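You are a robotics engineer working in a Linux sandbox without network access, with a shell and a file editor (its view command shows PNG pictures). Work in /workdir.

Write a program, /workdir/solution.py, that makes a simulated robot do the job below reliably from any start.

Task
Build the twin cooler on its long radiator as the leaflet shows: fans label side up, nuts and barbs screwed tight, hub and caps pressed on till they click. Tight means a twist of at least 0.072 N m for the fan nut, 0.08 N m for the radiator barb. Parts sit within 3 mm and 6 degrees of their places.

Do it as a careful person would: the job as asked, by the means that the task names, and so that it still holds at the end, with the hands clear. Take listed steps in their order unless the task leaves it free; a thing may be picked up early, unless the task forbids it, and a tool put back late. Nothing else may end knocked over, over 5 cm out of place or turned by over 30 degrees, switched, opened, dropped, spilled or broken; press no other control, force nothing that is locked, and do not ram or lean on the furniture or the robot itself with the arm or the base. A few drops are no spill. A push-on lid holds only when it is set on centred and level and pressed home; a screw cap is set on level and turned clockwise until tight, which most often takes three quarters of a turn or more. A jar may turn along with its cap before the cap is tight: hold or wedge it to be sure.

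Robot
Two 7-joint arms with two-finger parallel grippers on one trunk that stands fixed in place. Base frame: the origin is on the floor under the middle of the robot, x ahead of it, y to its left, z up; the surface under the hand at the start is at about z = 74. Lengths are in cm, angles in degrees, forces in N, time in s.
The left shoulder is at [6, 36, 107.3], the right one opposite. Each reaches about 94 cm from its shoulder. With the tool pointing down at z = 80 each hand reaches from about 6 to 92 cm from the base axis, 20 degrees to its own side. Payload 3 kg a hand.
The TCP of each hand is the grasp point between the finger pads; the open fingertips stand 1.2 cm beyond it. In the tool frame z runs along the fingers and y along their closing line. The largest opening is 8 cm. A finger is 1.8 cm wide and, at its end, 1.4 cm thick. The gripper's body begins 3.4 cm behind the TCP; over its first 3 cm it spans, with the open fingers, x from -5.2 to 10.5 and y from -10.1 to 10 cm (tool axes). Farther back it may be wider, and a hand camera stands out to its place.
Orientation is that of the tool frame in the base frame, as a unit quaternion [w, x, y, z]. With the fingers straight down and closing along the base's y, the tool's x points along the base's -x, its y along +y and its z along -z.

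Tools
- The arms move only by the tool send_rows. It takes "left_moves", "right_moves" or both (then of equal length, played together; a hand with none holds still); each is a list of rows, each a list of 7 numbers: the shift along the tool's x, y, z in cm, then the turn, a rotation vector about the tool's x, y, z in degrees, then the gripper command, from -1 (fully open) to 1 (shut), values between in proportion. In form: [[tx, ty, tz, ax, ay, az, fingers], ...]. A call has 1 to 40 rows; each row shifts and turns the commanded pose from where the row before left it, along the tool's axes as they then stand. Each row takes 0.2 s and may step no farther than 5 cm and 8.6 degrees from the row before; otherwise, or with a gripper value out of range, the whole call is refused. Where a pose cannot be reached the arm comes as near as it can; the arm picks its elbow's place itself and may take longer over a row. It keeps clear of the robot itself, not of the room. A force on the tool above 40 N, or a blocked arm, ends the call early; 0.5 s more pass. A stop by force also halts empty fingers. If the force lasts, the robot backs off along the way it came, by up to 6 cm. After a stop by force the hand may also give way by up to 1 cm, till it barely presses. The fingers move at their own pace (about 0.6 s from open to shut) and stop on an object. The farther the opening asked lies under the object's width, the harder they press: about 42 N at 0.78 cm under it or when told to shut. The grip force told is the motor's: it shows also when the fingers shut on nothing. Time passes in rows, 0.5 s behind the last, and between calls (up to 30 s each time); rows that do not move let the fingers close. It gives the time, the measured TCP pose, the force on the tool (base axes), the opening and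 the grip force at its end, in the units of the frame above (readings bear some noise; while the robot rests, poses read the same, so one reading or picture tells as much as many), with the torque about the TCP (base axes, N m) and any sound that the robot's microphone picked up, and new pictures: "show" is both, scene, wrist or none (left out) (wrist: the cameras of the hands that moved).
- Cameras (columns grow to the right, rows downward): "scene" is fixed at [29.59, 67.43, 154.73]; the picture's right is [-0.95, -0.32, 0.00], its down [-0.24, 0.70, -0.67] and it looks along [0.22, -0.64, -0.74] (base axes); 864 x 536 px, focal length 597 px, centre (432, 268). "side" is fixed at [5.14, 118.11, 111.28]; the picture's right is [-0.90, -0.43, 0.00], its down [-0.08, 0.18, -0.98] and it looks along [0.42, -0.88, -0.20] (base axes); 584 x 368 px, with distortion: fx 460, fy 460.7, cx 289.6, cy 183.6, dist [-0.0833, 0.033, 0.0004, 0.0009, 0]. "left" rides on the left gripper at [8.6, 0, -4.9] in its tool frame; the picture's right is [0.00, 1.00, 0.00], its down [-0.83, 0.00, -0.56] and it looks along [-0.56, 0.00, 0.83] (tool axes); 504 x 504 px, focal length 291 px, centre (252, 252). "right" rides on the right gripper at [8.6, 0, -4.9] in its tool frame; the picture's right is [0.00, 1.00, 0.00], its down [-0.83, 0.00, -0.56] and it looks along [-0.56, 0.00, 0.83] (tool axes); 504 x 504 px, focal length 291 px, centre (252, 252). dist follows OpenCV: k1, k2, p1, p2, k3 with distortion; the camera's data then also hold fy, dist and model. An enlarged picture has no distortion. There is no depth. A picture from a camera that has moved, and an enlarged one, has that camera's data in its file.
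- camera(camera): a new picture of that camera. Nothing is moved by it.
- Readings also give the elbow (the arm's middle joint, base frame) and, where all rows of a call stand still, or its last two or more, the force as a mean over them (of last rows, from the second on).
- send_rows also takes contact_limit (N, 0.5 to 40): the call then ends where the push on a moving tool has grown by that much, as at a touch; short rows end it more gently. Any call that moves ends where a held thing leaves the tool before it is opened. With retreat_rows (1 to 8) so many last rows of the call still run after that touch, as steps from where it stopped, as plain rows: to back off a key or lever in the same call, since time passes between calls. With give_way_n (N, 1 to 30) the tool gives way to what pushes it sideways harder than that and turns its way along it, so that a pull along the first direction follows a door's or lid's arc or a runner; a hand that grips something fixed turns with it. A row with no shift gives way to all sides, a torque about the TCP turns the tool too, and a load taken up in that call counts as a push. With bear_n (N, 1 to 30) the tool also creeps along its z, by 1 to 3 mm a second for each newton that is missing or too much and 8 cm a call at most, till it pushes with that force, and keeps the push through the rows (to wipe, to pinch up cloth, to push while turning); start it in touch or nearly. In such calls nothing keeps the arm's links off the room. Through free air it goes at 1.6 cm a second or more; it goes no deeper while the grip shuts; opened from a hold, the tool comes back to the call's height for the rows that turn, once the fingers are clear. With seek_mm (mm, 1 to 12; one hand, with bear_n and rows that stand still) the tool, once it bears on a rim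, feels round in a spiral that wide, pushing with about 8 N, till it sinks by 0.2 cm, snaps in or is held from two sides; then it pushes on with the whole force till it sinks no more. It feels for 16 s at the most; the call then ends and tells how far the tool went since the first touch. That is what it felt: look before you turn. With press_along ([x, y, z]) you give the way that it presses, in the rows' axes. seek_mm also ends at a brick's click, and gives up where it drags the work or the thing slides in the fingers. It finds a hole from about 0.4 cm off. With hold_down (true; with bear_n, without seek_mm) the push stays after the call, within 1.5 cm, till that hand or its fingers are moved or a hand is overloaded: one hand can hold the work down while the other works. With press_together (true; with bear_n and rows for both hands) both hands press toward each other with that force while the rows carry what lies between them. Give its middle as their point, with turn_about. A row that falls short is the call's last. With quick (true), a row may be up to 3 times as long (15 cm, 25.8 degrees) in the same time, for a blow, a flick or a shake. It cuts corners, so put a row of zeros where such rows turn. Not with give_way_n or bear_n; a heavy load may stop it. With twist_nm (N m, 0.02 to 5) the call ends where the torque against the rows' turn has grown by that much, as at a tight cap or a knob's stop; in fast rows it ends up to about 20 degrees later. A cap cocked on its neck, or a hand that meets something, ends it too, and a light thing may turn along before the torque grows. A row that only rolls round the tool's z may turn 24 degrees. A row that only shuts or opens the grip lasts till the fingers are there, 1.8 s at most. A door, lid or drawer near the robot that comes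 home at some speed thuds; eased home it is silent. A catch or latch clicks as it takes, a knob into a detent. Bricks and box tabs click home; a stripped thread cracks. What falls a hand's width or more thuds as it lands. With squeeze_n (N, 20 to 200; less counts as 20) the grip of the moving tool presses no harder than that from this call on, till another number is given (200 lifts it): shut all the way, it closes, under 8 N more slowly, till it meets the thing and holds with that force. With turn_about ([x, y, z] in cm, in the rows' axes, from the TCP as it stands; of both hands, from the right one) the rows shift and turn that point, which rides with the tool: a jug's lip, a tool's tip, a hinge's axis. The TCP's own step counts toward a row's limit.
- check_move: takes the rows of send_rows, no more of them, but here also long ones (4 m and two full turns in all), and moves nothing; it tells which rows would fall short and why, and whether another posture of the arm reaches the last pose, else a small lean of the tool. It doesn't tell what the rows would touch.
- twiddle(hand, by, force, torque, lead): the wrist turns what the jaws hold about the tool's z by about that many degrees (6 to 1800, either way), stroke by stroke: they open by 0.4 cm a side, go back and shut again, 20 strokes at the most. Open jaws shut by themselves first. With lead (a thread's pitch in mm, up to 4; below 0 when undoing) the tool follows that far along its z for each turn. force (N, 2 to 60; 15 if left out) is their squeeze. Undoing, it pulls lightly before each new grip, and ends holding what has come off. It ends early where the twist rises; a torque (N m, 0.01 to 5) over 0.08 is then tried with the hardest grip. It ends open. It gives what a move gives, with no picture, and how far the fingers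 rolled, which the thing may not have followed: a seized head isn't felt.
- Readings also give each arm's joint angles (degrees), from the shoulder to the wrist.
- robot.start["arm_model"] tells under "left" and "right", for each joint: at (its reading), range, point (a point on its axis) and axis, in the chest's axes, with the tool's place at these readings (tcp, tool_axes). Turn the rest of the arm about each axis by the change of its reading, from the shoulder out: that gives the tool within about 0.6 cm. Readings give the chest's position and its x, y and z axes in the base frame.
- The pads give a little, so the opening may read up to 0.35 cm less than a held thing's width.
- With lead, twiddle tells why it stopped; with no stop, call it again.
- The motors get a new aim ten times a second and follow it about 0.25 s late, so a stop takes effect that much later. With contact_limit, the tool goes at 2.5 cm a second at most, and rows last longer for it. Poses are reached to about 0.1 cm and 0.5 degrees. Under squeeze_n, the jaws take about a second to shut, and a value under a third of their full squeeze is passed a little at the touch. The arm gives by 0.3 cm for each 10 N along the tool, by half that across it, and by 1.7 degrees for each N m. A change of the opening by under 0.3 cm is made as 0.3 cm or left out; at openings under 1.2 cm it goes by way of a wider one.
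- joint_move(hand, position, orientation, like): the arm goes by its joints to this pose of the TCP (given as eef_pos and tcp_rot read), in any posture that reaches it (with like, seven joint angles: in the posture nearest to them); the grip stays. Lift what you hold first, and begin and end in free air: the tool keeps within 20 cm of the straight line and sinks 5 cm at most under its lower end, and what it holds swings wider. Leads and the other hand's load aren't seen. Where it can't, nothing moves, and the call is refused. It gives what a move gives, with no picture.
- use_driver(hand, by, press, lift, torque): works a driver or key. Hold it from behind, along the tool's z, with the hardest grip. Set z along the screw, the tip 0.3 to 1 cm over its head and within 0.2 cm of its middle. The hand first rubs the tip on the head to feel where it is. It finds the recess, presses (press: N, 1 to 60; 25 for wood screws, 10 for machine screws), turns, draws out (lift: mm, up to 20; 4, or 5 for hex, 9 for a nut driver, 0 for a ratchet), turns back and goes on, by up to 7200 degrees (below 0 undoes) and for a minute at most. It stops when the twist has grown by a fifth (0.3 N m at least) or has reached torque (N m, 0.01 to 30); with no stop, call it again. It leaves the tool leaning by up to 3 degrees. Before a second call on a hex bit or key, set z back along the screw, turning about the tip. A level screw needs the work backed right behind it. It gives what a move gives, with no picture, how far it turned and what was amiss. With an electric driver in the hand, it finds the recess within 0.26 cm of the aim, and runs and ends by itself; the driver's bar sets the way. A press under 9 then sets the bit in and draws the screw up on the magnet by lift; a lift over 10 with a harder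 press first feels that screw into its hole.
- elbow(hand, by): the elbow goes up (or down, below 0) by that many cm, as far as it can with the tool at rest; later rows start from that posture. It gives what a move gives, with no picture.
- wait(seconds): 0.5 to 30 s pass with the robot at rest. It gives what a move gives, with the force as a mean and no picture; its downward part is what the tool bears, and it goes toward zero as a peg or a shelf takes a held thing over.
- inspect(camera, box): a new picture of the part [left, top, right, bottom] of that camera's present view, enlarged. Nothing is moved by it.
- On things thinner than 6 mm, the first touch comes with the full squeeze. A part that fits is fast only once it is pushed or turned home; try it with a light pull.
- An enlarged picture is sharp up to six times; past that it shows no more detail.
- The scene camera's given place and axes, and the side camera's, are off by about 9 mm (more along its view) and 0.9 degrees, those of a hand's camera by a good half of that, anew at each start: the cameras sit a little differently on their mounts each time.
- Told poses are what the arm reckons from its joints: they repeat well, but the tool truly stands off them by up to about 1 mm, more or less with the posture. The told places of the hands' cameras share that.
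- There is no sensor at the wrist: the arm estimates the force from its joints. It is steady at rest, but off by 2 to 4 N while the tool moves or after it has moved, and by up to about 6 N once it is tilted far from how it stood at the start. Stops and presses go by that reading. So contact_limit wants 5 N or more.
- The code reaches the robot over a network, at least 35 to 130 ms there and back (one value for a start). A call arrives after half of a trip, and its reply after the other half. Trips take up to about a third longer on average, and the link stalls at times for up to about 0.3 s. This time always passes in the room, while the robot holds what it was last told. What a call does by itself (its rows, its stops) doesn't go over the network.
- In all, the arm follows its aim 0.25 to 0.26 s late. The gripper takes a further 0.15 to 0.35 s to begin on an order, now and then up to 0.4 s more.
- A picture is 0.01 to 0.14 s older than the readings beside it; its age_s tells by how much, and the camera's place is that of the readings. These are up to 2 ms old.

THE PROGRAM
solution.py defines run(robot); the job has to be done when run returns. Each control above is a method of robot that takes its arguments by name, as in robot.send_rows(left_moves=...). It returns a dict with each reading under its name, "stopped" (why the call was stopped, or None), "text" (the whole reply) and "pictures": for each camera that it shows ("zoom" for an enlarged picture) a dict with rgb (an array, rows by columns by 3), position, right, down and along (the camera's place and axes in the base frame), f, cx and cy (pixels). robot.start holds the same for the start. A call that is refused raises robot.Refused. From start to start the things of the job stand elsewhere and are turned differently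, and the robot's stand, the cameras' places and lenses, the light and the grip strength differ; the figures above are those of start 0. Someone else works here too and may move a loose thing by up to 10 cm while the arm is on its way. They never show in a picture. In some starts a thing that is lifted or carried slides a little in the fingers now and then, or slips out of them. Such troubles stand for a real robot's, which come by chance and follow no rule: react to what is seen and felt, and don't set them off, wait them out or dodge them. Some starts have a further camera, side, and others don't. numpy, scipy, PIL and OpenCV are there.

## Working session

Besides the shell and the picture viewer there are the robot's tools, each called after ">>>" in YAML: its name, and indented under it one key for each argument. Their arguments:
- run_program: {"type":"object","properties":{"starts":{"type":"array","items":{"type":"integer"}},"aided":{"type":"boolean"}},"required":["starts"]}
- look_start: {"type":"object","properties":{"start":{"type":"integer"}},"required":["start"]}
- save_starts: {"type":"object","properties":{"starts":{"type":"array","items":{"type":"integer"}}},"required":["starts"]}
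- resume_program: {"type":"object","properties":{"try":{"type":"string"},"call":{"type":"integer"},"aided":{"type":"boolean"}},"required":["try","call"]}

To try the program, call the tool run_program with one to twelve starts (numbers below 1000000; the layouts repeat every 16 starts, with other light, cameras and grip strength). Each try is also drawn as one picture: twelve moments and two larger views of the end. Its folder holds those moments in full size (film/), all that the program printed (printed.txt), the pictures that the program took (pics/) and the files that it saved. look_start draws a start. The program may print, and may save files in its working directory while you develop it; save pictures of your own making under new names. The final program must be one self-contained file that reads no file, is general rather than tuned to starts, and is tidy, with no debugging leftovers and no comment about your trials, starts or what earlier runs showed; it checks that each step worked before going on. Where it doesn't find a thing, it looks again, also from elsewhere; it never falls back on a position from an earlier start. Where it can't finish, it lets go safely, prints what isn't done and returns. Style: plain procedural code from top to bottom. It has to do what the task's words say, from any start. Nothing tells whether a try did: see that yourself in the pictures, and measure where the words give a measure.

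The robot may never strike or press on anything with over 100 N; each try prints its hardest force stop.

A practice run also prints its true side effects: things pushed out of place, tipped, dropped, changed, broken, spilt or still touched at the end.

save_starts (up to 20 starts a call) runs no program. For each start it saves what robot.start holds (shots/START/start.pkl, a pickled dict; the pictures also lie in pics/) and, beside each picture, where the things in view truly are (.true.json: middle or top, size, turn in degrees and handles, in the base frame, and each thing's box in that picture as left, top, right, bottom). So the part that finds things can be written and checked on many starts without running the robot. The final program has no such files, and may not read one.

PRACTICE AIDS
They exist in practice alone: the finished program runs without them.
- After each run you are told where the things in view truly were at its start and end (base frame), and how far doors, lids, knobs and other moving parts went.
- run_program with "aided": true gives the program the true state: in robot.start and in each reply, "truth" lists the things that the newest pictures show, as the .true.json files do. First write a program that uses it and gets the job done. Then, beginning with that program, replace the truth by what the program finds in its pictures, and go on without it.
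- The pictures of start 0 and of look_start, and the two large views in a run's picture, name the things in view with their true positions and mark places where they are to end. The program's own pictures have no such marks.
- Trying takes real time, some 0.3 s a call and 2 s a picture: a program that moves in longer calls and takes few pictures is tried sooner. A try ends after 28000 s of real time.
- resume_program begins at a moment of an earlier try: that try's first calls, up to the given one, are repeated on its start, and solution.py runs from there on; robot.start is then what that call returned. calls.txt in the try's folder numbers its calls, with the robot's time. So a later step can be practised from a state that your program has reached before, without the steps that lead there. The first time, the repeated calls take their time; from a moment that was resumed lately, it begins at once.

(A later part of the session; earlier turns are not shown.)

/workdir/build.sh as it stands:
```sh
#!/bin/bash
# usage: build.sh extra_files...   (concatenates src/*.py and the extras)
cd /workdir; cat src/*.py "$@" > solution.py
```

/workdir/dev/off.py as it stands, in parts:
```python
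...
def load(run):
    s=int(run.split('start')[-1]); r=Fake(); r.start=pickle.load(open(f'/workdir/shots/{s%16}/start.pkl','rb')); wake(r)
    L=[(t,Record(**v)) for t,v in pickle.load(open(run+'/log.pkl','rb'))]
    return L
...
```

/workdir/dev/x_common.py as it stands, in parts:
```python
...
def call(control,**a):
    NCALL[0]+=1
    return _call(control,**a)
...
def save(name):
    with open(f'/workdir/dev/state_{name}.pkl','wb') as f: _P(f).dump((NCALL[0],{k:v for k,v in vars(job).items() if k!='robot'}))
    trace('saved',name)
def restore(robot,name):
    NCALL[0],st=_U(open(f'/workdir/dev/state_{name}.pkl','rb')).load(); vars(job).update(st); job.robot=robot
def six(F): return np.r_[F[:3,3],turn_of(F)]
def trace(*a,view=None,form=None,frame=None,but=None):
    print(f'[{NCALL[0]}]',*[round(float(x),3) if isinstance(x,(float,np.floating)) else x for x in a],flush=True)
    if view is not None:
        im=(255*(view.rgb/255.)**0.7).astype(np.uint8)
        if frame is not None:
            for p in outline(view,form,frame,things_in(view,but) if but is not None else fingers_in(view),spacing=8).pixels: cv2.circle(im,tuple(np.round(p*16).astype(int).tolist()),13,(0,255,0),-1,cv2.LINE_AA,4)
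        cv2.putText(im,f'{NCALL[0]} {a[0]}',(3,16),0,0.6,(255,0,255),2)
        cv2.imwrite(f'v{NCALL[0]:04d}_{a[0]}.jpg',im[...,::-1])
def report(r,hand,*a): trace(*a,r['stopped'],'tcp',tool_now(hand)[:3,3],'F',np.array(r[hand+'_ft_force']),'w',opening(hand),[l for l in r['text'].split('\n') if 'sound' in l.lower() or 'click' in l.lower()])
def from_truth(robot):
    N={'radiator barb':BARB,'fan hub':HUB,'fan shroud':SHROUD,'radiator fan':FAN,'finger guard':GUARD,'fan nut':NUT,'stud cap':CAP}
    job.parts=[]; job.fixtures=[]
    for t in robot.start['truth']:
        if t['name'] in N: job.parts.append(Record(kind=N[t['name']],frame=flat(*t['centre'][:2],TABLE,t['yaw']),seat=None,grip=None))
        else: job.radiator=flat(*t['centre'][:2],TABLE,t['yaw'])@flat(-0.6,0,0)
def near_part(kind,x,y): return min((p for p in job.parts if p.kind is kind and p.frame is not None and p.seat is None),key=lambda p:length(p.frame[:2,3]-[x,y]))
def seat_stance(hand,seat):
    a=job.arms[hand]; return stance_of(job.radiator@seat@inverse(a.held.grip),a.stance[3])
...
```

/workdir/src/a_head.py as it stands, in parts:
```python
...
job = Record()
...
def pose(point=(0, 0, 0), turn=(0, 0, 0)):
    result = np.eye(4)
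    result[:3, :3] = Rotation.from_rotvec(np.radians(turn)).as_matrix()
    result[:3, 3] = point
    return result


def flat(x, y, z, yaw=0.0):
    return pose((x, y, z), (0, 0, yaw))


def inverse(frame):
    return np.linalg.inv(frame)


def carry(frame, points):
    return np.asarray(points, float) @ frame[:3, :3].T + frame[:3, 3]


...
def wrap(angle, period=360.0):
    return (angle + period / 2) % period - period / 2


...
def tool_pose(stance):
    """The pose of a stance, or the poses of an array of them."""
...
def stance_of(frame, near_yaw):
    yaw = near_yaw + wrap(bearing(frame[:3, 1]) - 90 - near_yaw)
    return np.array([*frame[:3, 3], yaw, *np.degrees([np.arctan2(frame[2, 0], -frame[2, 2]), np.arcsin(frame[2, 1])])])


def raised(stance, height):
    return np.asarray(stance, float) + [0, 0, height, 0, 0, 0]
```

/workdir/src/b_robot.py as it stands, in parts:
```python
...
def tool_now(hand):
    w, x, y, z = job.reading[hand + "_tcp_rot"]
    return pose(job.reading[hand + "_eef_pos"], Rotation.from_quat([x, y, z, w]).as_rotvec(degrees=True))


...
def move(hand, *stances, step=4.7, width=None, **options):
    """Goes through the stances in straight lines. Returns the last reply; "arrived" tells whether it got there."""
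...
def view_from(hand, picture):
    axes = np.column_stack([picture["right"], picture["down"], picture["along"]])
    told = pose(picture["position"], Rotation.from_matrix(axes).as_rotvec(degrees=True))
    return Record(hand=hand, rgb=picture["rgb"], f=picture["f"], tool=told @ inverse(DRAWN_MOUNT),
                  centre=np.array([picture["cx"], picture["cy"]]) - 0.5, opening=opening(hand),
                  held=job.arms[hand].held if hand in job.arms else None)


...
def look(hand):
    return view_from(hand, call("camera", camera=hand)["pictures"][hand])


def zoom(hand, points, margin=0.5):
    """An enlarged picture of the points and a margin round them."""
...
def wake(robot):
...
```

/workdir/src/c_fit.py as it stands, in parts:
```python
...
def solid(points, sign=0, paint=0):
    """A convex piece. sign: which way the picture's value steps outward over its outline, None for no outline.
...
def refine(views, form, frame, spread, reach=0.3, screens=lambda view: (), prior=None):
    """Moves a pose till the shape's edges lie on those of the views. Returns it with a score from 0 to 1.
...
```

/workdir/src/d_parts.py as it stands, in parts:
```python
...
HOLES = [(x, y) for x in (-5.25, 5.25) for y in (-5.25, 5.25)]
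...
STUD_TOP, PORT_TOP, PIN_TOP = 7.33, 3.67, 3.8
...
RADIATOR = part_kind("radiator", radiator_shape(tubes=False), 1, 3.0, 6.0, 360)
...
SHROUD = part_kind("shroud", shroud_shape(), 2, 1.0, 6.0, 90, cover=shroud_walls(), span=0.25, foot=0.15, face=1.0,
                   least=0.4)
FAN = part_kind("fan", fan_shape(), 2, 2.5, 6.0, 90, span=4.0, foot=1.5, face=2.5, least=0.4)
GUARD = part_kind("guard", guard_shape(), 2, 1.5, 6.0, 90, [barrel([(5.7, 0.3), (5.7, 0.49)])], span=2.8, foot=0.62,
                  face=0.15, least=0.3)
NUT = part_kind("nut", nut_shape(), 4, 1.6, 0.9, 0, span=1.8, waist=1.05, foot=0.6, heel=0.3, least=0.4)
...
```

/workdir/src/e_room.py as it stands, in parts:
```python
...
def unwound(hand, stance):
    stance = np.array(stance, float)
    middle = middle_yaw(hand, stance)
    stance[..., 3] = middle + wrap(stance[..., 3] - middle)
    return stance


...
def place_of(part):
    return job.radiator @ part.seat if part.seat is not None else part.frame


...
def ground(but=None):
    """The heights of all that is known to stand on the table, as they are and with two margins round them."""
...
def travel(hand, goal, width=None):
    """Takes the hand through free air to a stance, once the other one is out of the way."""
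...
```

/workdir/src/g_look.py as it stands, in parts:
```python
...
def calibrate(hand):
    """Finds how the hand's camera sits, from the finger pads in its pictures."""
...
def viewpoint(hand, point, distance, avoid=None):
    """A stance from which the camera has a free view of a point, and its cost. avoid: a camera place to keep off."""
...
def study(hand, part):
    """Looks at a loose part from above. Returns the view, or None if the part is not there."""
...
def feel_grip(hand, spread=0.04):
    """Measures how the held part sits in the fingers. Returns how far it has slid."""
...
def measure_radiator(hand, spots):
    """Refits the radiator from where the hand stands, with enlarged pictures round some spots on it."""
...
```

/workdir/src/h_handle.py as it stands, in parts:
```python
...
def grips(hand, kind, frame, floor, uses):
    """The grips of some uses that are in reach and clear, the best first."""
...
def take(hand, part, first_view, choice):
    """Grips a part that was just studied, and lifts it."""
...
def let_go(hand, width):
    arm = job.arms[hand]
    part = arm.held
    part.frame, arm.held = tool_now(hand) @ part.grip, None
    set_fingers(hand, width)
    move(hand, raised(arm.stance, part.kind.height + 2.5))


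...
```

```bash
cd /workdir; cat dev/x_common.py dev/x1.py dev/off.py; ls runs runs/009_start0 runs/009_start0/film; cat runs/009_start0/printed.txt | cut -c1-220 | tail -80
```

```text
import pickle, time, os
np.set_printoptions(precision=3, suppress=True, linewidth=170)
NCALL=[0]
_call=call
def call(control,**a):
    NCALL[0]+=1
    return _call(control,**a)
KINDS_={k.name:k for k in (RADIATOR,BARB,HUB,SHROUD,FAN,GUARD,NUT,CAP)}
class _P(pickle.Pickler):
    def persistent_id(self,o): return next((n for n,k in KINDS_.items() if o is k),None)
class _U(pickle.Unpickler):
    def persistent_load(self,n): return KINDS_[n]
def save(name):
    with open(f'/workdir/dev/state_{name}.pkl','wb') as f: _P(f).dump((NCALL[0],{k:v for k,v in vars(job).items() if k!='robot'}))
    trace('saved',name)
def restore(robot,name):
    NCALL[0],st=_U(open(f'/workdir/dev/state_{name}.pkl','rb')).load(); vars(job).update(st); job.robot=robot
def six(F): return np.r_[F[:3,3],turn_of(F)]
def trace(*a,view=None,form=None,frame=None,but=None):
    print(f'[{NCALL[0]}]',*[round(float(x),3) if isinstance(x,(float,np.floating)) else x for x in a],flush=True)
    if view is not None:
        im=(255*(view.rgb/255.)**0.7).astype(np.uint8)
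        if frame is not None:
            for p in outline(view,form,frame,things_in(view,but) if but is not None else fingers_in(view),spacing=8).pixels: cv2.circle(im,tuple(np.round(p*16).astype(int).tolist()),13,(0,255,0),-1,cv2.LINE_AA,4)
        cv2.putText(im,f'{NCALL[0]} {a[0]}',(3,16),0,0.6,(255,0,255),2)
        cv2.imwrite(f'v{NCALL[0]:04d}_{a[0]}.jpg',im[...,::-1])
def report(r,hand,*a): trace(*a,r['stopped'],'tcp',tool_now(hand)[:3,3],'F',np.array(r[hand+'_ft_force']),'w',opening(hand),[l for l in r['text'].split('\n') if 'sound' in l.lower() or 'click' in l.lower()])
def from_truth(robot):
    N={'radiator barb':BARB,'fan hub':HUB,'fan shroud':SHROUD,'radiator fan':FAN,'finger guard':GUARD,'fan nut':NUT,'stud cap':CAP}
    job.parts=[]; job.fixtures=[]
    for t in robot.start['truth']:
        if t['name'] in N: job.parts.append(Record(kind=N[t['name']],frame=flat(*t['centre'][:2],TABLE,t['yaw']),seat=None,grip=None))
        else: job.radiator=flat(*t['centre'][:2],TABLE,t['yaw'])@flat(-0.6,0,0)
def near_part(kind,x,y): return min((p for p in job.parts if p.kind is kind and p.frame is not None and p.seat is None),key=lambda p:length(p.frame[:2,3]-[x,y]))
def seat_stance(hand,seat):
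    a=job.arms[hand]; return stance_of(job.radiator@seat@inverse(a.held.grip),a.stance[3])
def servo(hand,st,n=4,tol=0.025):
    cmd=np.array(st)
    for i in range(n):
        move(hand,cmd); e=stance_of(look(hand).tool,st[3])-st; trace('servo',e)
        if length(e[:2])<tol and abs(e[3])<0.2: break
        cmd=cmd-e
    return job.arms[hand].stance-st
def put_plate(hand,part,bay,z0,want):
    a=job.arms[hand]; kind=part.kind
    loc=min([flat(bay,0,z0,k) for k in (0,90,180,270)],key=lambda g:abs(wrap(seat_stance(hand,g)[3]-want)))
    up=STUD_TOP-z0+0.4
    travel(hand,unwound(hand,raised(seat_stance(hand,loc),up+1.0))); move(hand,raised(seat_stance(hand,loc),up))
    feel_grip(hand)
    if kind is not FAN: measure_radiator(hand,[(bay+x,y,6) for x,y in HOLES])
    st=seat_stance(hand,loc); trace('seat stance',st); off=servo(hand,raised(st,up)); save('over_'+kind.name)
    for h in (up-1.0,up-2.5,-0.05):
        if h<-0.06: continue
        r=move(hand,raised(st+off,h),contact_limit=7); report(r,hand,'above seat',tool_now(hand)[2,3]-st[2])
        if r['stopped']: break
    trace('down',view=look(hand)); let_go(hand,kind.span+1.2); part.seat=loc; trace('after',view=look(hand),form=kind.form,frame=place_of(part))
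def fetch(h,part,use='fit'):
    v=study(h,part); G=grips(h,part.kind,part.frame,ground(part),[use]); trace('grips',len(G),G[0].stance,G[0].cost); take(h,part,v,G[0])
def run(robot):
    wake(robot); from_truth(robot); h='left'; a=job.arms[h]
    job.fixtures=[([solid([(75,-30,74),(75,8,74),(92,-30,101),(92,8,101),(93,-30,74),(93,8,74)])],np.eye(4))]
    travel(h,np.array((45,25,105,0,30,0.))); trace(calibrate(h))
    travel(h,viewpoint(h,carry(job.radiator,(6,0,3)),24)[0],8); V=[look(h)]
    job.radiator,s=refine(V,RADIATOR.form,job.radiator,[.5,.5,.05,.1,.1,2],0.4,fingers_in)
    measure_radiator(h,[(6+x,y,6) for x,y in HOLES]); save('cal0')
    p=near_part(SHROUD,44,0); fetch(h,p); put_plate(h,p,6,3.0,-90); save('shroud0')
    travel(h,np.array([*carry(job.radiator,(6,0,14)),-5,0,0]),8); measure_radiator(h,[(6+x,y,6) for x,y in HOLES])
    p=near_part(FAN,61,17); fetch(h,p); put_plate(h,p,6,4.0,0); save('fan0')
    p=near_part(GUARD,43,14); fetch(h,p); put_plate(h,p,6,6.5,-45); save('guard0')
"""offline helpers"""
import sys, glob, pickle, json, numpy as np, cv2, time
from PIL import Image
np.set_printoptions(precision=2, suppress=True, linewidth=170)
exec(''.join(open(f).read() for f in sorted(glob.glob('/workdir/src/*.py'))))
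class Fake: pass
def load(run):
    s=int(run.split('start')[-1]); r=Fake(); r.start=pickle.load(open(f'/workdir/shots/{s%16}/start.pkl','rb')); wake(r)
    L=[(t,Record(**v)) for t,v in pickle.load(open(run+'/log.pkl','rb'))]
    return L
def truth(s):
    T={}
    for c in ('scene','left','right','side'):
        for t in json.load(open(f'/workdir/shots/{s%16}/pics/000_{c}.true.json'))['things']: T[(t['name'],*t['centre'])]=t
    return list(T.values())
def sheet(ims,name='/workdir/pics/a.png',n=3,size=None,gamma=1):
    ims=[cv2.resize(i,size,interpolation=cv2.INTER_AREA) if size else i for i in ims]
    ims=[(255*(i/255.)**gamma).astype(np.uint8) for i in ims]
    while len(ims)%n: ims.append(np.zeros_like(ims[0]))
    Image.fromarray(np.vstack([np.hstack(ims[i:i+n]) for i in range(0,len(ims),n)])).save(name)
def load_old(run):
    s=int(run.split('start')[-1]); r=Fake(); r.start=pickle.load(open(f'/workdir/shots/{s%16}/start.pkl','rb')); wake(r)
    out=[]
    for e in pickle.load(open(run+'/log.pkl','rb')):
        v=view_from(e['h'],e['pic']); v.opening=e['width']; out.append((e['tag'],v))
    return out
def draw(view,form,frame,screens=(),im=None,col=(0,255,0),gamma=0.7,scale=1,spacing=4):
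    if im is None:
        im=(255*(view.rgb/255.)**gamma).astype(np.uint8)
        if scale!=1: im=cv2.resize(im,None,fx=scale,fy=scale,interpolation=cv2.INTER_CUBIC)
    e=outline(view,form(view) if callable(form) else form,frame,screens,spacing=spacing)
    for p,n,s in zip(e.pixels,e.normals,e.signs):
        q=(p+0.5)*scale-0.5
        cv2.circle(im,tuple(np.round(q*16).astype(int).tolist()),12,col if s==0 else ((255,0,0) if s>0 else (0,160,255)),-1,cv2.LINE_AA,4)
    return im
def rect(view,frame,xs,ys,z,res=40,gamma=0.6,grid=1):
    X,Y=np.meshgrid(np.arange(xs[0],xs[1],1/res)+.5/res,np.arange(ys[1],ys[0],-1/res)-.5/res)
    px,_=project(view,carry(frame,np.dstack([X,Y,np.full_like(X,z)])))
    im=cv2.remap(view.rgb,px.astype(np.float32),None,cv2.INTER_CUBIC); im=(255*(im/255.)**gamma).astype(np.uint8)
    if grid:
        for x in np.arange(np.ceil(xs[0]/grid)*grid,xs[1],grid):
            for y in np.arange(np.ceil(ys[0]/grid)*grid,ys[1],grid):
                cv2.drawMarker(im,(int((x-xs[0])*res),int((ys[1]-y)*res)),(0,255,0) if abs(x*y)>1e-6 else (255,0,255),cv2.MARKER_CROSS,5,1)
    return im
runs:
002_start0
003_start0
004_start0
005_start0
005_start16
006_start0
007_start0
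007_start1
007_start11
007_start12
007_start13
007_start2
007_start3
007_start4
007_start5
007_start7
007_start8
007_start9
008_start0
009_start0

runs/009_start0:
calls.txt
film
film.png
pics
printed.txt
solution.py
v0018_radiator.jpg
v0021_study.jpg
v0024_hover.jpg
v0033_grip.jpg
v0040_grip.jpg
v0045_radiator.jpg
v0055_down.jpg
v0058_after.jpg
v0065_radiator.jpg
v0068_study.jpg
v0071_hover.jpg
v0080_grip.jpg
v0087_grip.jpg
v0096_down.jpg
v0099_after.jpg
v0102_study.jpg
v0105_hover.jpg
v0115_grip.jpg
v0123_grip.jpg
v0128_radiator.jpg
v0139_down.jpg
v0142_after.jpg

runs/009_start0/film:
00_0s.png
01_6s.png
02_19s.png
03_25s.png
04_35s.png
05_40s.png
06_52s.png
07_57s.png
08_69s.png
09_74s.png
10_87s.png
11_91s.png
[10] True
[18] radiator 0.702 [ 0.009 -0.032 -0.038  0.002 -0.197 -0.044]
[18] saved cal0
[21] study shroud 0.726 0.583
[21] grips 1 [ 38.491   0.623  75.271 -92.699   0.      0.   ] 0.452
[24] hover 0.667 [-0.    -0.012 -0.01   0.398 -0.217 -0.073] 0.377
[26] down None [-0.031  0.052  0.048]
[28] shut 0.2 42.1 [0.0, 1.3, 1.1]
[33] grip shroud 0.684 [-0.033 -0.018 -0.048 -0.388  0.016 -0.014] 0.031
[40] grip shroud 0.7 [-0.021  0.031 -0.014  0.104  0.129  0.028] 0.415
[45] radiator 0.678 [ 0.033  0.014  0.039 -0.123  0.128 -0.013]
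[45] seat stance [ 60.318  -2.709  78.319 -95.046  -0.056   0.275]
[47] servo [-0.011  0.029  0.044  0.113 -0.032  0.264]
[49] servo [ 0.023  0.     0.007 -0.351 -0.256 -0.265]
[51] servo [ 0.02  -0.002 -0.011  0.123  0.4   -0.023]
[51] saved over_shroud
[52] above seat 3.741 None tcp [60.28 -2.72 82.06] F [ 0.5 -0.1  0. ] w 0.2 []
[53] above seat 2.201 None tcp [60.27 -2.71 80.52] F [-0.2  0.5  1.2] w 0.2 []
[54] above seat 0.001 None tcp [60.28 -2.77 78.32] F [0.6 0.1 2.5] w 0.2 []
[55] down
[58] after
[58] saved shroud0
[65] radiator 0.62 [-0.001  0.035  0.058  0.26   0.068  0.075]
[68] study fan 0.816 0.701
[68] grips 4 [  60.935   17.526   76.608 -116.295    0.       0.   ] 0.0
[71] hover 0.713 [-0.005  0.013 -0.027  0.032  0.142  0.031] 0.147
[73] down None [-0.01   0.011  0.079]
[75] shut 3.92 41.5 [-0.2, -0.2, 0.1]
[80] grip fan 0.556 [-0.019 -0.03   0.05  -0.085 -0.002 -0.052] 0.061
[87] grip fan 0.491 [ 0.039  0.001 -0.029  0.059 -0.649 -0.563] 0.894
[87] seat stance [66.018 -3.314 80.712 -4.426 -0.475  0.071]
[89] servo [-0.015  0.028  0.09  -0.04   0.261  0.09 ]
[91] servo [ 0.019 -0.093 -0.079 -0.055 -0.408 -0.196]
[93] servo [-0.008  0.017 -0.005 -0.045  0.295  0.083]
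[93] saved over_fan
[94] above seat 2.868 None tcp [66.   -3.32 83.58] F [-0.1  0.6  0.6] w 3.92 []
[95] above seat 2.718 stopped in row 1 (left hand): the force on the tool changed by as much as was asked; the commanded pose now lies on the row's line, as far along as the tool got tcp [66.02 -3.23 83.43] F [ 0.1  1.4 
[96] down
[99] after
[99] saved fan0
[102] study guard 0.514 0.43
[102] grips 4 [  42.81    14.529   75.801 -134.69     0.       0.   ] 0.692
[105] hover 0.474 [ 0.    -0.022  0.014  0.883 -0.036 -0.049] 0.78
[107] down None [-0.1   -0.027  0.225]
[109] shut 2.6 41.6 [-0.2, -0.9, 1.5]
[115] grip guard 0.44 [ 0.031  0.011 -0.07  -0.386 -0.366  0.079] 0.218
[123] grip guard 0.446 [-0.014 -0.019  0.021 -0.522 -0.443  0.09 ] 0.3
[128] radiator 0.085 [ 0.02   0.003  0.04  -0.084 -0.12  -0.146]
[128] seat stance [ 66.108  -3.363  82.552 -49.929   0.655  -0.28 ]
[130] servo [ 0.032  0.019 -0.037  0.251  0.256  0.263]
[132] servo [ 0.033 -0.075  0.069 -0.258  0.416 -0.218]
[134] servo [-0.047  0.024  0.014  0.206 -0.222  0.096]
[136] servo [-0.037  0.026  0.012  0.215 -0.212  0.089]
[136] saved over_guard
[137] above seat 0.338 None tcp [66.07 -3.34 82.89] F [0.5 2.1 2.6] w 2.6 []
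[138] above seat 0.048 None tcp [66.04 -3.34 82.6 ] F [-0.9  1.1  3.8] w 2.6 []
[139] down
[142] after
[142] saved guard0
```

View /workdir/start0/pics/000_scene.png

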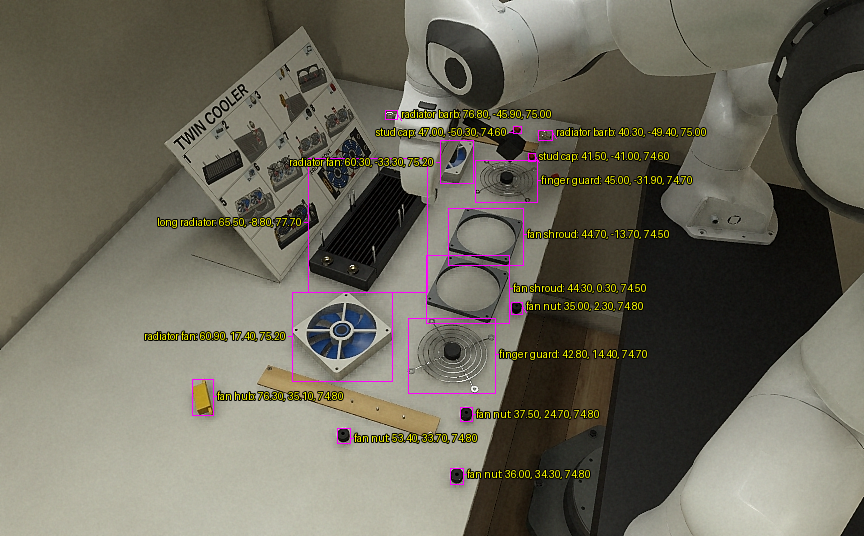

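```bash
cd /workdir; python3 -c "
import cv2,numpy as np
fs=['v0065_radiator','v0080_grip','v0087_grip','v0096_down','v0099_after','v0128_radiator']
ims=[cv2.resize(cv2.imread('runs/009_start0/'+f+'.jpg'),(504,504)) for f in fs]
cv2.imwrite('pics/a.png',np.vstack([np.hstack(ims[:3]),np.hstack(ims[3:])]))
"; sed -n 76,100p runs/009_start0/calls.txt | cut -c1-200
```

```text
76 52.4 s send_rows
77 52.4 s camera
78 52.5 s inspect
79 52.6 s inspect
80 52.7 s inspect
81 52.9 s check_move
82 56.4 s send_rows
83 57.2 s send_rows
84 57.3 s camera
85 57.4 s inspect
86 57.5 s inspect
87 57.6 s inspect
88 58.5 s send_rows
89 58.6 s camera
90 59.4 s send_rows
91 59.5 s camera
92 60.2 s send_rows
93 60.3 s camera
94 61.3 s send_rows
95 62.5 s send_rows
96 62.6 s camera
97 63.6 s send_rows
98 64.6 s send_rows
99 64.7 s camera
100 64.9 s check_move
```

View /workdir/pics/a.png

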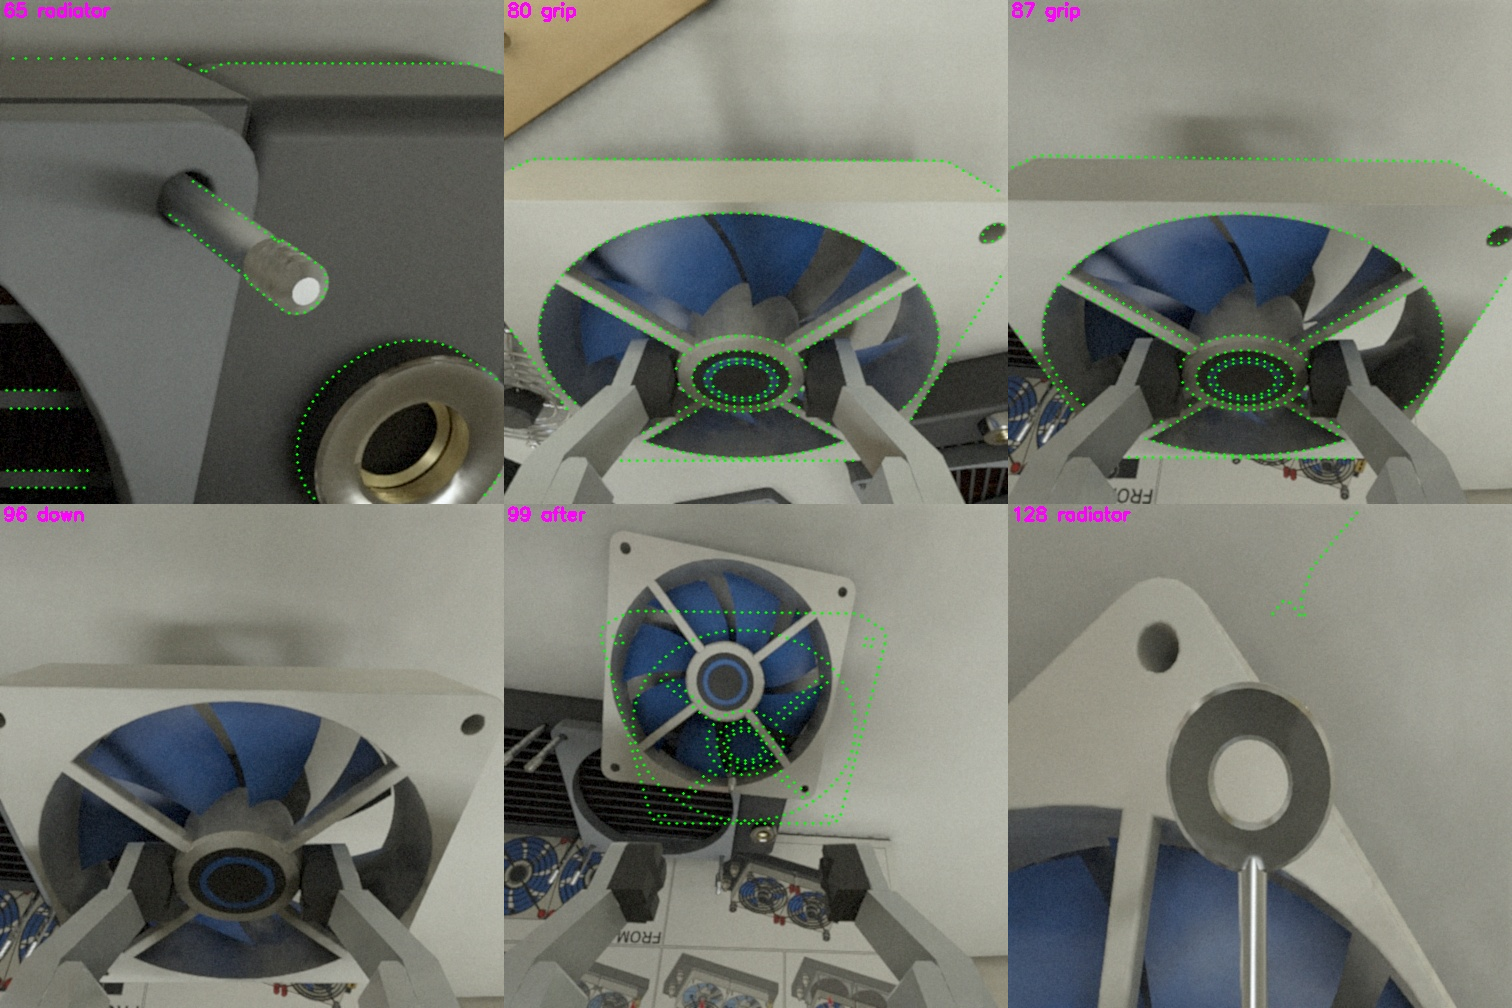

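```bash
cd /workdir; python3 - <<'E'
import json,glob
for s in range(16):
    T=json.load(open(f'shots/{s}/pics/000_scene.true.json'))['things']
    print(s,[t['centre'] for t in T if t['name']=='long radiator'],sorted({t['centre'][2] for t in T if t['name']=='radiator fan'}),end=' | ')
E
cat > dev/x2.py <<'E'
def put_plate(hand,part,bay,z0,want):
    a=job.arms[hand]; kind=part.kind
    loc=min([flat(bay,0,z0,k) for k in (0,90,180,270)],key=lambda g:abs(wrap(seat_stance(hand,g)[3]-want)))
    up=STUD_TOP-z0+0.6
    travel(hand,unwound(hand,raised(seat_stance(hand,loc),up+1.0))); move(hand,raised(seat_stance(hand,loc),up))
    feel_grip(hand)
    s=measure_radiator(hand,[(bay+x,y,6) for x,y in HOLES])
    st=seat_stance(hand,loc); trace('seat stance',st)
    for h in (up-1.2,-0.4):
        r=move(hand,raised(st,h),contact_limit=8); report(r,hand,'above seat',tool_now(hand)[2,3]-st[2])
        if r['stopped']: break
    let_go(hand,kind.span+1.2); part.seat=loc; trace('after',view=look(hand),form=kind.form,frame=place_of(part))
def fetch(h,part,use='fit'):
    v=study(h,part); G=grips(h,part.kind,part.frame,ground(part),[use]); trace('grips',len(G),G[0].stance,G[0].cost); take(h,part,v,G[0])
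def run(robot):
    wake(robot); from_truth(robot); h='left'; a=job.arms[h]
    job.fixtures=[([solid([(75,-30,74),(75,8,74),(92,-30,101),(92,8,101),(93,-30,74),(93,8,74)])],np.eye(4))]
    travel(h,np.array((45,25,105,0,30,0.))); trace(calibrate(h))
    travel(h,viewpoint(h,carry(job.radiator,(6,0,3)),24)[0],8); V=[look(h)]
    job.radiator,s=refine(V,RADIATOR.form,job.radiator,[.5,.5,.05,.1,.1,2],0.4,fingers_in)
    measure_radiator(h,[(6+x,y,6) for x,y in HOLES]); save('cal0')
    p=near_part(SHROUD,44,0); fetch(h,p); put_plate(h,p,6,3.0,-90)
    p=near_part(FAN,61,17); fetch(h,p); put_plate(h,p,6,4.0,-95)
    p=near_part(GUARD,43,14); fetch(h,p); put_plate(h,p,6,6.5,-45); save('guard0')
    p=near_part(NUT,37,24); fetch(h,p)
    loc=flat(11.25,5.25,6.65); st=np.array([*carry(job.radiator,(11.25,5.25,6.65+1.8)),-60,0,0]); travel(h,raised(st,3)); move(h,raised(st,1.7))
    feel_grip(h); measure_radiator(h,[(6+x,y,7) for x,y in HOLES])
    st[:3]+=carry(job.radiator,(11.25,5.25,6.65))-(tool_pose(st)@p.grip)[:3,3]; move(h,raised(st,1.0)); save('over_nut')
    r=move(h,raised(st,-0.1),contact_limit=6); report(r,h,'above seat',tool_now(h)[2,3]-st[2]); trace('down',view=zoom(h,[carry(job.radiator,(11.25,5.25,7.5))],2)); save('nut_down')
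    for i in range(3):
        r=call('twiddle',hand=h,by=360,force=15,torque=0.09,lead=0.7); print(r['text']); print(tool_now(h)[2,3]-st[2],stance_of(tool_now(h),-60)); trace('tw',view=zoom(h,[carry(job.radiator,(11.25,5.25,7.5))],2))
E
sed -i '/^def servo/,$d' dev/x_common.py; ./build.sh dev/x_common.py dev/x2.py
```

```text
0 [[65.5, -8.8, 77.7]] [75.2] | 1 [[65.4, -13.6, 77.7]] [75.2] | 2 [[49.5, -3.5, 77.7]] [75.2] | 3 [[54.4, -2.8, 77.7]] [75.2] | 4 [[64.9, -8.5, 77.7]] [75.2] | 5 [[57.6, -14.2, 77.7]] [75.2] | 6 [[52.0, -4.5, 77.7]] [75.2] | 7 [[65.6, -20.6, 77.7]] [75.2] | 8 [[54.5, -18.5, 77.7]] [75.2] | 9 [[70.6, -3.2, 77.7]] [75.2] | 10 [[57.3, -3.3, 77.7]] [75.2] | 11 [[64.6, -2.4, 77.7]] [75.2] | 12 [[61.1, -23.3, 77.7]] [75.2] | 13 [[63.7, -2.8, 77.7]] [75.2] | 14 [[63.2, -12.0, 77.7]] [75.2] | 15 [[54.2, -4.4, 77.7]] [75.2] | 
```

>>> run_program:
  starts: [16]
  aided: true

```text
start 16: the program crashed; ended at 46 s after 68 calls; force stops 0; side effects: none; picture: runs/010_start16/film.png
truly, at the start (base frame, cm): long radiator middle [65.5, -8.8, 77.7], turned 85.0 degrees; fan shroud middle [44.3, 0.3, 74.5], turned -93.0 degrees; radiator fan middle [60.9, 17.5, 75.2], turned -116.0 degrees; finger guard middle [42.8, 14.5, 74.7], turned -90.0 degrees; fan shroud middle [44.7, -13.7, 74.5], turned -91.0 degrees; radiator fan middle [60.3, -33.3, 75.2], turned -90.0 degrees; finger guard middle [45.0, -31.8, 74.7], turned -85.0 degrees; radiator barb middle [76.8, -45.9, 75.0], turned -64.0 degrees; radiator barb middle [40.3, -49.4, 75.0], turned 165.0 degrees; fan hub middle [76.2, 35.1, 74.8], turned 88.0 degrees; fan nut middle [37.5, 24.7, 74.8], turned -51.0 degrees; fan nut middle [36.0, 34.3, 74.8], turned -175.0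 degrees; fan nut middle [53.4, 33.7, 74.8], turned 62.0 degrees; fan nut middle [35.0, 2.4, 74.8], turned 173.0 degrees; stud cap middle [41.6, -41.0, 74.6], turned 123.0 degrees; stud cap middle [47.0, -50.3, 74.6], turned -30.0 degrees
truly, at the end (base frame, cm): long radiator middle [65.6, -8.9, 77.7], turned 85.0 degrees; fan shroud middle [66.1, -3.5, 77.5], turned -95.0 degrees; radiator fan middle [61.6, 15.8, 75.2], turned -127.0 degrees; finger guard middle [42.8, 14.5, 74.7], turned -90.0 degrees; fan shroud middle [44.7, -13.7, 74.5], turned -91.0 degrees; radiator fan middle [60.3, -33.3, 75.2], turned -90.0 degrees; finger guard middle [45.0, -31.8, 74.7], turned -85.0 degrees; radiator barb middle [76.8, -45.9, 75.0], turned -64.0 degrees; radiator barb middle [40.3, -49.4, 75.0], turned 165.0 degrees; fan hub middle [76.2, 35.1, 74.8], turned 88.0 degrees; fan nut middle [37.5, 24.7, 74.8], turned -51.0 degrees; fan nut middle [36.0, 34.3, 74.8], turned -175.0 degrees; fan nut middle [53.4, 33.7, 74.8], turned 62.0 degrees; fan nut middle [35.0, 2.4, 74.8], turned 173.0 degrees; stud cap middle [41.6, -41.0, 74.6], turned 123.0 degrees; stud cap middle [47.0, -50.3, 74.6], turned -30.0 degrees
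[10] True
[18] radiator 0.69 [ 0.04   0.025 -0.061  0.101 -0.206 -0.03 ]
[18] saved cal0
[21] study shroud 0.804 0.668
[21] grips 1 [ 38.422   0.667  75.306 -92.82    0.      0.   ] 0.454
[24] hover 0.648 [ 0.006  0.008 -0.044  0.121  0.085 -0.032] 0.185
[26] down None [ 0.121 -0.029  0.008]
[28] shut 0.2 39.6 [-0.5, -0.6, -0.8]
[33] grip shroud 0.61 [ 0.098 -0.095  0.041 -0.12  -0.169  0.158] 0.052
[40] grip shroud 0.292 [-0.046  0.237  0.11   0.407 -0.4   -0.098] 0.914
[45] radiator 0.664 [ 0.035 -0.067  0.054 -0.077  0.093  0.027]
[45] seat stance [ 60.33   -2.866  78.218 -95.046  -0.2    -0.531]
[46] above seat 4.592 stopped in row 1 (left hand): the force on the tool changed by as much as was asked; the commanded pose now lies on the row's line, as far along as the tool got tcp [60.41 -2.8  82.81] F [-0.4 -0.4 -1.2] w 0.17 []
[49] after
[52] study fan 0.814 0.727
[52] grips 4 [ 60.866  17.609  76.642 -26.391   0.      0.   ] 0.0
[55] hover 0.725 [ 0.    -0.01   0.004 -0.234  0.074  0.005] 0.346
[57] down None [-0.006  0.002  0.054]
[59] shut 3.92 39.8 [-2.9, 0.4, 5.4]
[65] grip fan 0.535 [-0.053  0.058 -0.029  0.238 -0.037  0.017] 0.172
Traceback (most recent call last):
  File "solution.py", line 1097, in run
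    p=near_part(FAN,61,17); fetch(h,p); put_plate(h,p,6,4.0,-95)
                                        ~~~~~~~~~^^^^^^^^^^^^^^^
  File "solution.py", line 1079, in put_plate
    travel(hand,unwound(hand,raised(seat_stance(hand,loc),up+1.0))); move(hand,raised(seat_stance(hand,loc),up))
    ~~~~~~^^^^^^^^^^^^^^^^^^^^^^^^^^^^^^^^^^^^^^^^^^^^^^^^^^^^^^^^^
  File "solution.py", line 763, in travel
    go_round(hand, goal, width)
    ~~~~~~~~^^^^^^^^^^^^^^^^^^^
  File "solution.py", line 775, in go_round
    raise Setback(f"the {hand} hand was stopped on its way")
<run_path>.Setback: the left hand was stopped on its way
```

```bash
cd /workdir; cat > dev/m.py <<'E'
"""montage of trace pictures: m.py run n1 n2 ... (call numbers or globs)"""
import sys,glob,cv2,numpy as np
run=glob.glob('/workdir/runs/'+sys.argv[1]+'*')[0] if not sys.argv[1].startswith('/') else sys.argv[1]
fs=[f for a in sys.argv[2:] for f in sorted(glob.glob(run+('/v%04d_*.jpg'%int(a) if a.isdigit() else '/'+a)))]
n=min(len(fs),3 if len(fs)<=6 and len(fs)!=4 else 4); S=420 if n<=3 else 340
ims=[cv2.resize(cv2.imread(f),(S,S),interpolation=cv2.INTER_AREA) for f in fs]
while len(ims)%n: ims.append(np.zeros_like(ims[0]))
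cv2.imwrite('/workdir/pics/a.png',np.vstack([np.hstack(ims[i:i+n]) for i in range(0,len(ims),n)])); print(len(fs))
E
python3 dev/m.py 010_start16 33 40 65; tail -12 runs/010_start16/calls.txt; ls runs/010_start16/pics | tail -12
```

```text
3
57 39.6 s send_rows
58 41.3 s send_rows
59 41.4 s camera
60 42.3 s send_rows
61 42.4 s camera
62 42.5 s inspect
63 42.6 s inspect
64 42.6 s inspect
65 42.7 s inspect
66 43.0 s check_move
67 44.6 s send_rows
68 46.4 s send_rows
066_left.json
066_left.png
068_left.json
068_left.png
069_zoom.json
069_zoom.png
070_zoom.json
070_zoom.png
071_zoom.json
071_zoom.png
072_zoom.json
072_zoom.png
```

View /workdir/pics/a.png

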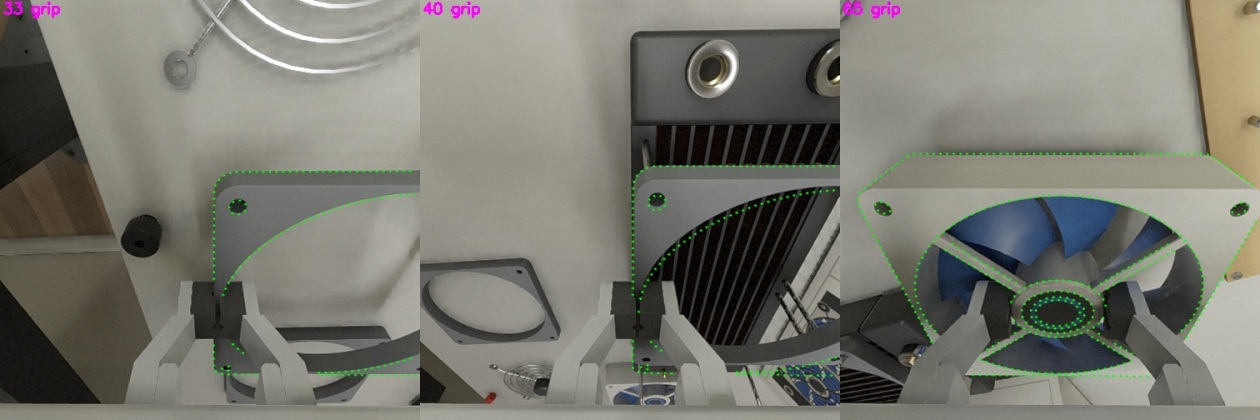

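```bash
cd /workdir; cat >> dev/off.py <<'E'
exec(open('/workdir/dev/x_common.py').read())
def pic(run,n):
    f=glob.glob(f'/workdir/runs/{run}*/pics/{n:03d}_*.json')[0]; j=json.load(open(f)); j['rgb']=np.array(Image.open(f[:-4]+'png').convert('RGB')); return j
E
ls runs/010_start16/pics | grep png | tr '\n' ' '; cat runs/010_start16/pics/066_left.json; sed -n 28,49p runs/010_start16/calls.txt | tr '\n' ';'
```

```text
000_left.png 000_right.png 000_scene.png 000_side.png 006_left.png 007_zoom.png 009_zoom.png 011_zoom.png 014_left.png 015_left.png 016_zoom.png 017_zoom.png 018_zoom.png 020_zoom.png 023_zoom.png 027_left.png 032_left.png 034_left.png 035_zoom.png 036_zoom.png 037_zoom.png 042_left.png 043_zoom.png 044_zoom.png 045_zoom.png 046_left.png 047_zoom.png 048_zoom.png 049_zoom.png 050_zoom.png 054_left.png 058_zoom.png 061_left.png 066_left.png 068_left.png 069_zoom.png 070_zoom.png 071_zoom.png 072_zoom.png {"position": [53.15, 21.48, 81.5], "right": [0.4424, 0.8969, -0.0032], "down": [0.7438, -0.3649, 0.56], "along": [0.501, -0.2501, -0.8285], "f": 291.1, "cx": 252.0, "cy": 252.0, "age_s": 0.102}28 21.8 s camera;29 22.6 s send_rows;30 22.6 s camera;31 22.7 s inspect;32 22.8 s inspect;33 22.9 s inspect;34 23.1 s check_move;35 25.2 s send_rows;36 26.0 s send_rows;37 26.1 s camera;38 26.2 s inspect;39 26.3 s inspect;40 26.3 s inspect;41 26.5 s camera;42 26.6 s inspect;43 26.7 s inspect;44 26.8 s inspect;45 26.8 s inspect;46 28.6 s send_rows;47 29.8 s send_rows;48 30.6 s send_rows;49 30.7 s camera;
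```

View /workdir/runs/010_start16/film.png

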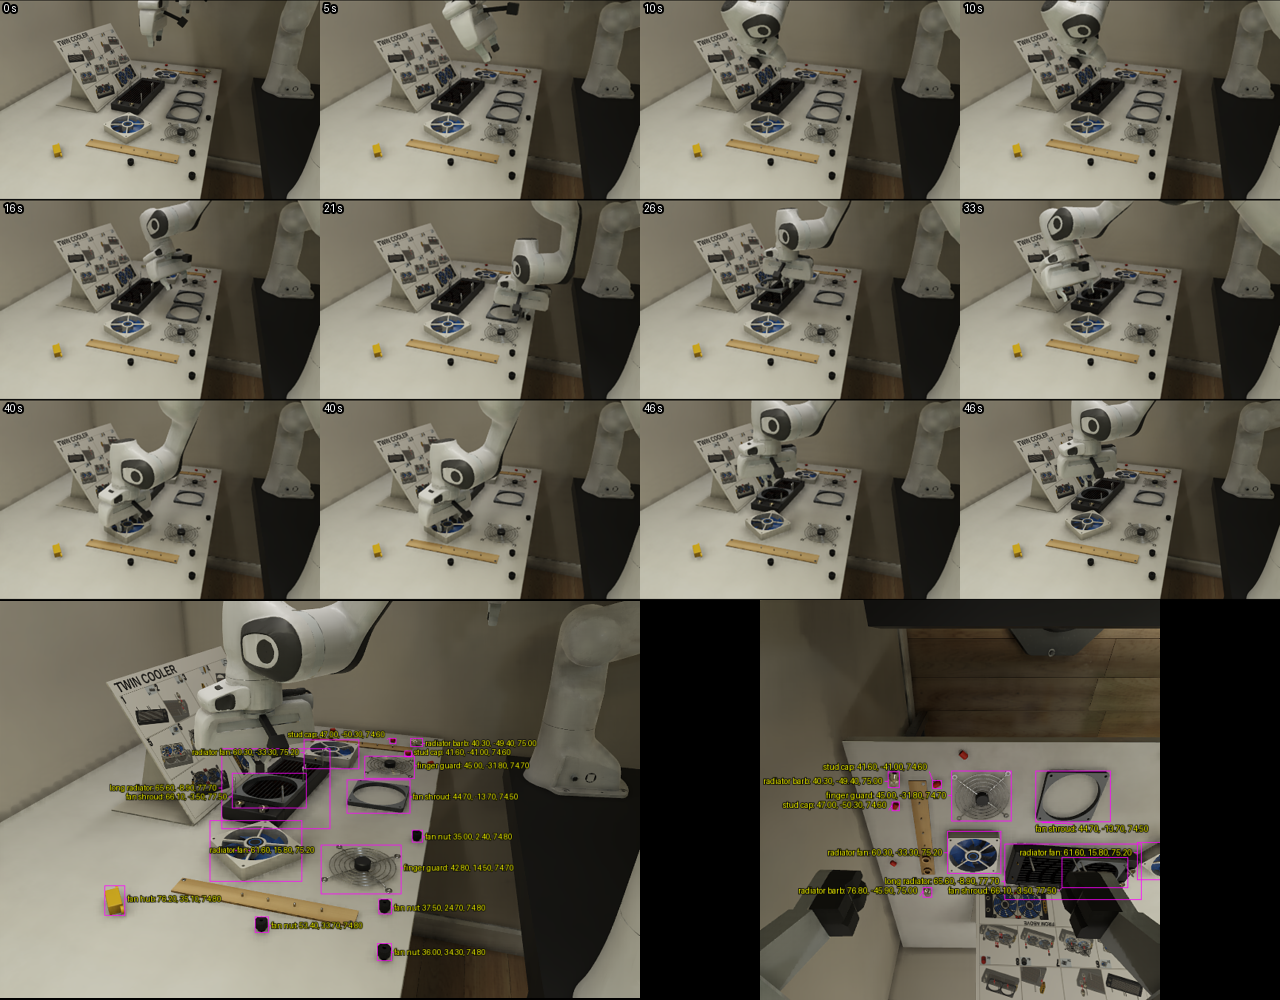

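```bash
cd /workdir; cat > /tmp/t.py <<'E'
exec(open('/workdir/dev/off.py').read())
restore(None,'cal0'); h='left'
def V(n,w): 
    v=view_from(h,pic('010',n)); v.opening=w; return v
v0=V(27,3); A=[V(n,0.2) for n in (34,35,36,37)]; B=[V(n,0.2) for n in (42,43,44,45)]
p=near_part(SHROUD,44,0)
F,s=refine([v0],SHROUD.form,p.frame,[.3,.3,.05,.3,.3,3],0.3,fingers_in)
G=inverse(V(32,.2).tool)@F
F,s=refine(A,SHROUD.form,A[0].tool@G,[.1]*3+[1]*3,0.2,fingers_in); G=inverse(A[0].tool)@F; print(s,six(G))
out=[]
for dz in (0,.3,.6):
  for rx in (-8,-4,0,4,8):
    for ry in (-6,0,6):
        F0=B[0].tool@pose((0,0,dz))@pose((0,0,.8),(rx,ry,0))@pose((0,0,-.8))@G
        F,s=refine(B[:1],SHROUD.form,F0,[.3]*3+[4]*3,0.3,fingers_in); out.append((s,F))
out.sort(key=lambda o:-o[0])
for s,F in out[:4]:
    F,s2=refine(B,SHROUD.form,F,[.3]*3+[4]*3,0.15,fingers_in); print(s,s2,six(inverse(B[0].tool)@F@inverse(G)))
E
python3 /tmp/t.py
```

```text
0.6062026104531906 [ -0.166   5.806   1.303   0.274 179.888  -0.17 ]
0.8284515080226178 0.7560004920110934 [ 0.003 -0.019  0.419  0.474  0.133  0.028]
0.8283858871558265 0.7567708660329756 [ 0.003 -0.019  0.419  0.475  0.134  0.029]
0.8273570049959681 0.7559460051305248 [ 0.003 -0.019  0.419  0.474  0.133  0.028]
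0.8272040665775371 0.7558438955665583 [ 0.003 -0.019  0.419  0.475  0.133  0.028]
```

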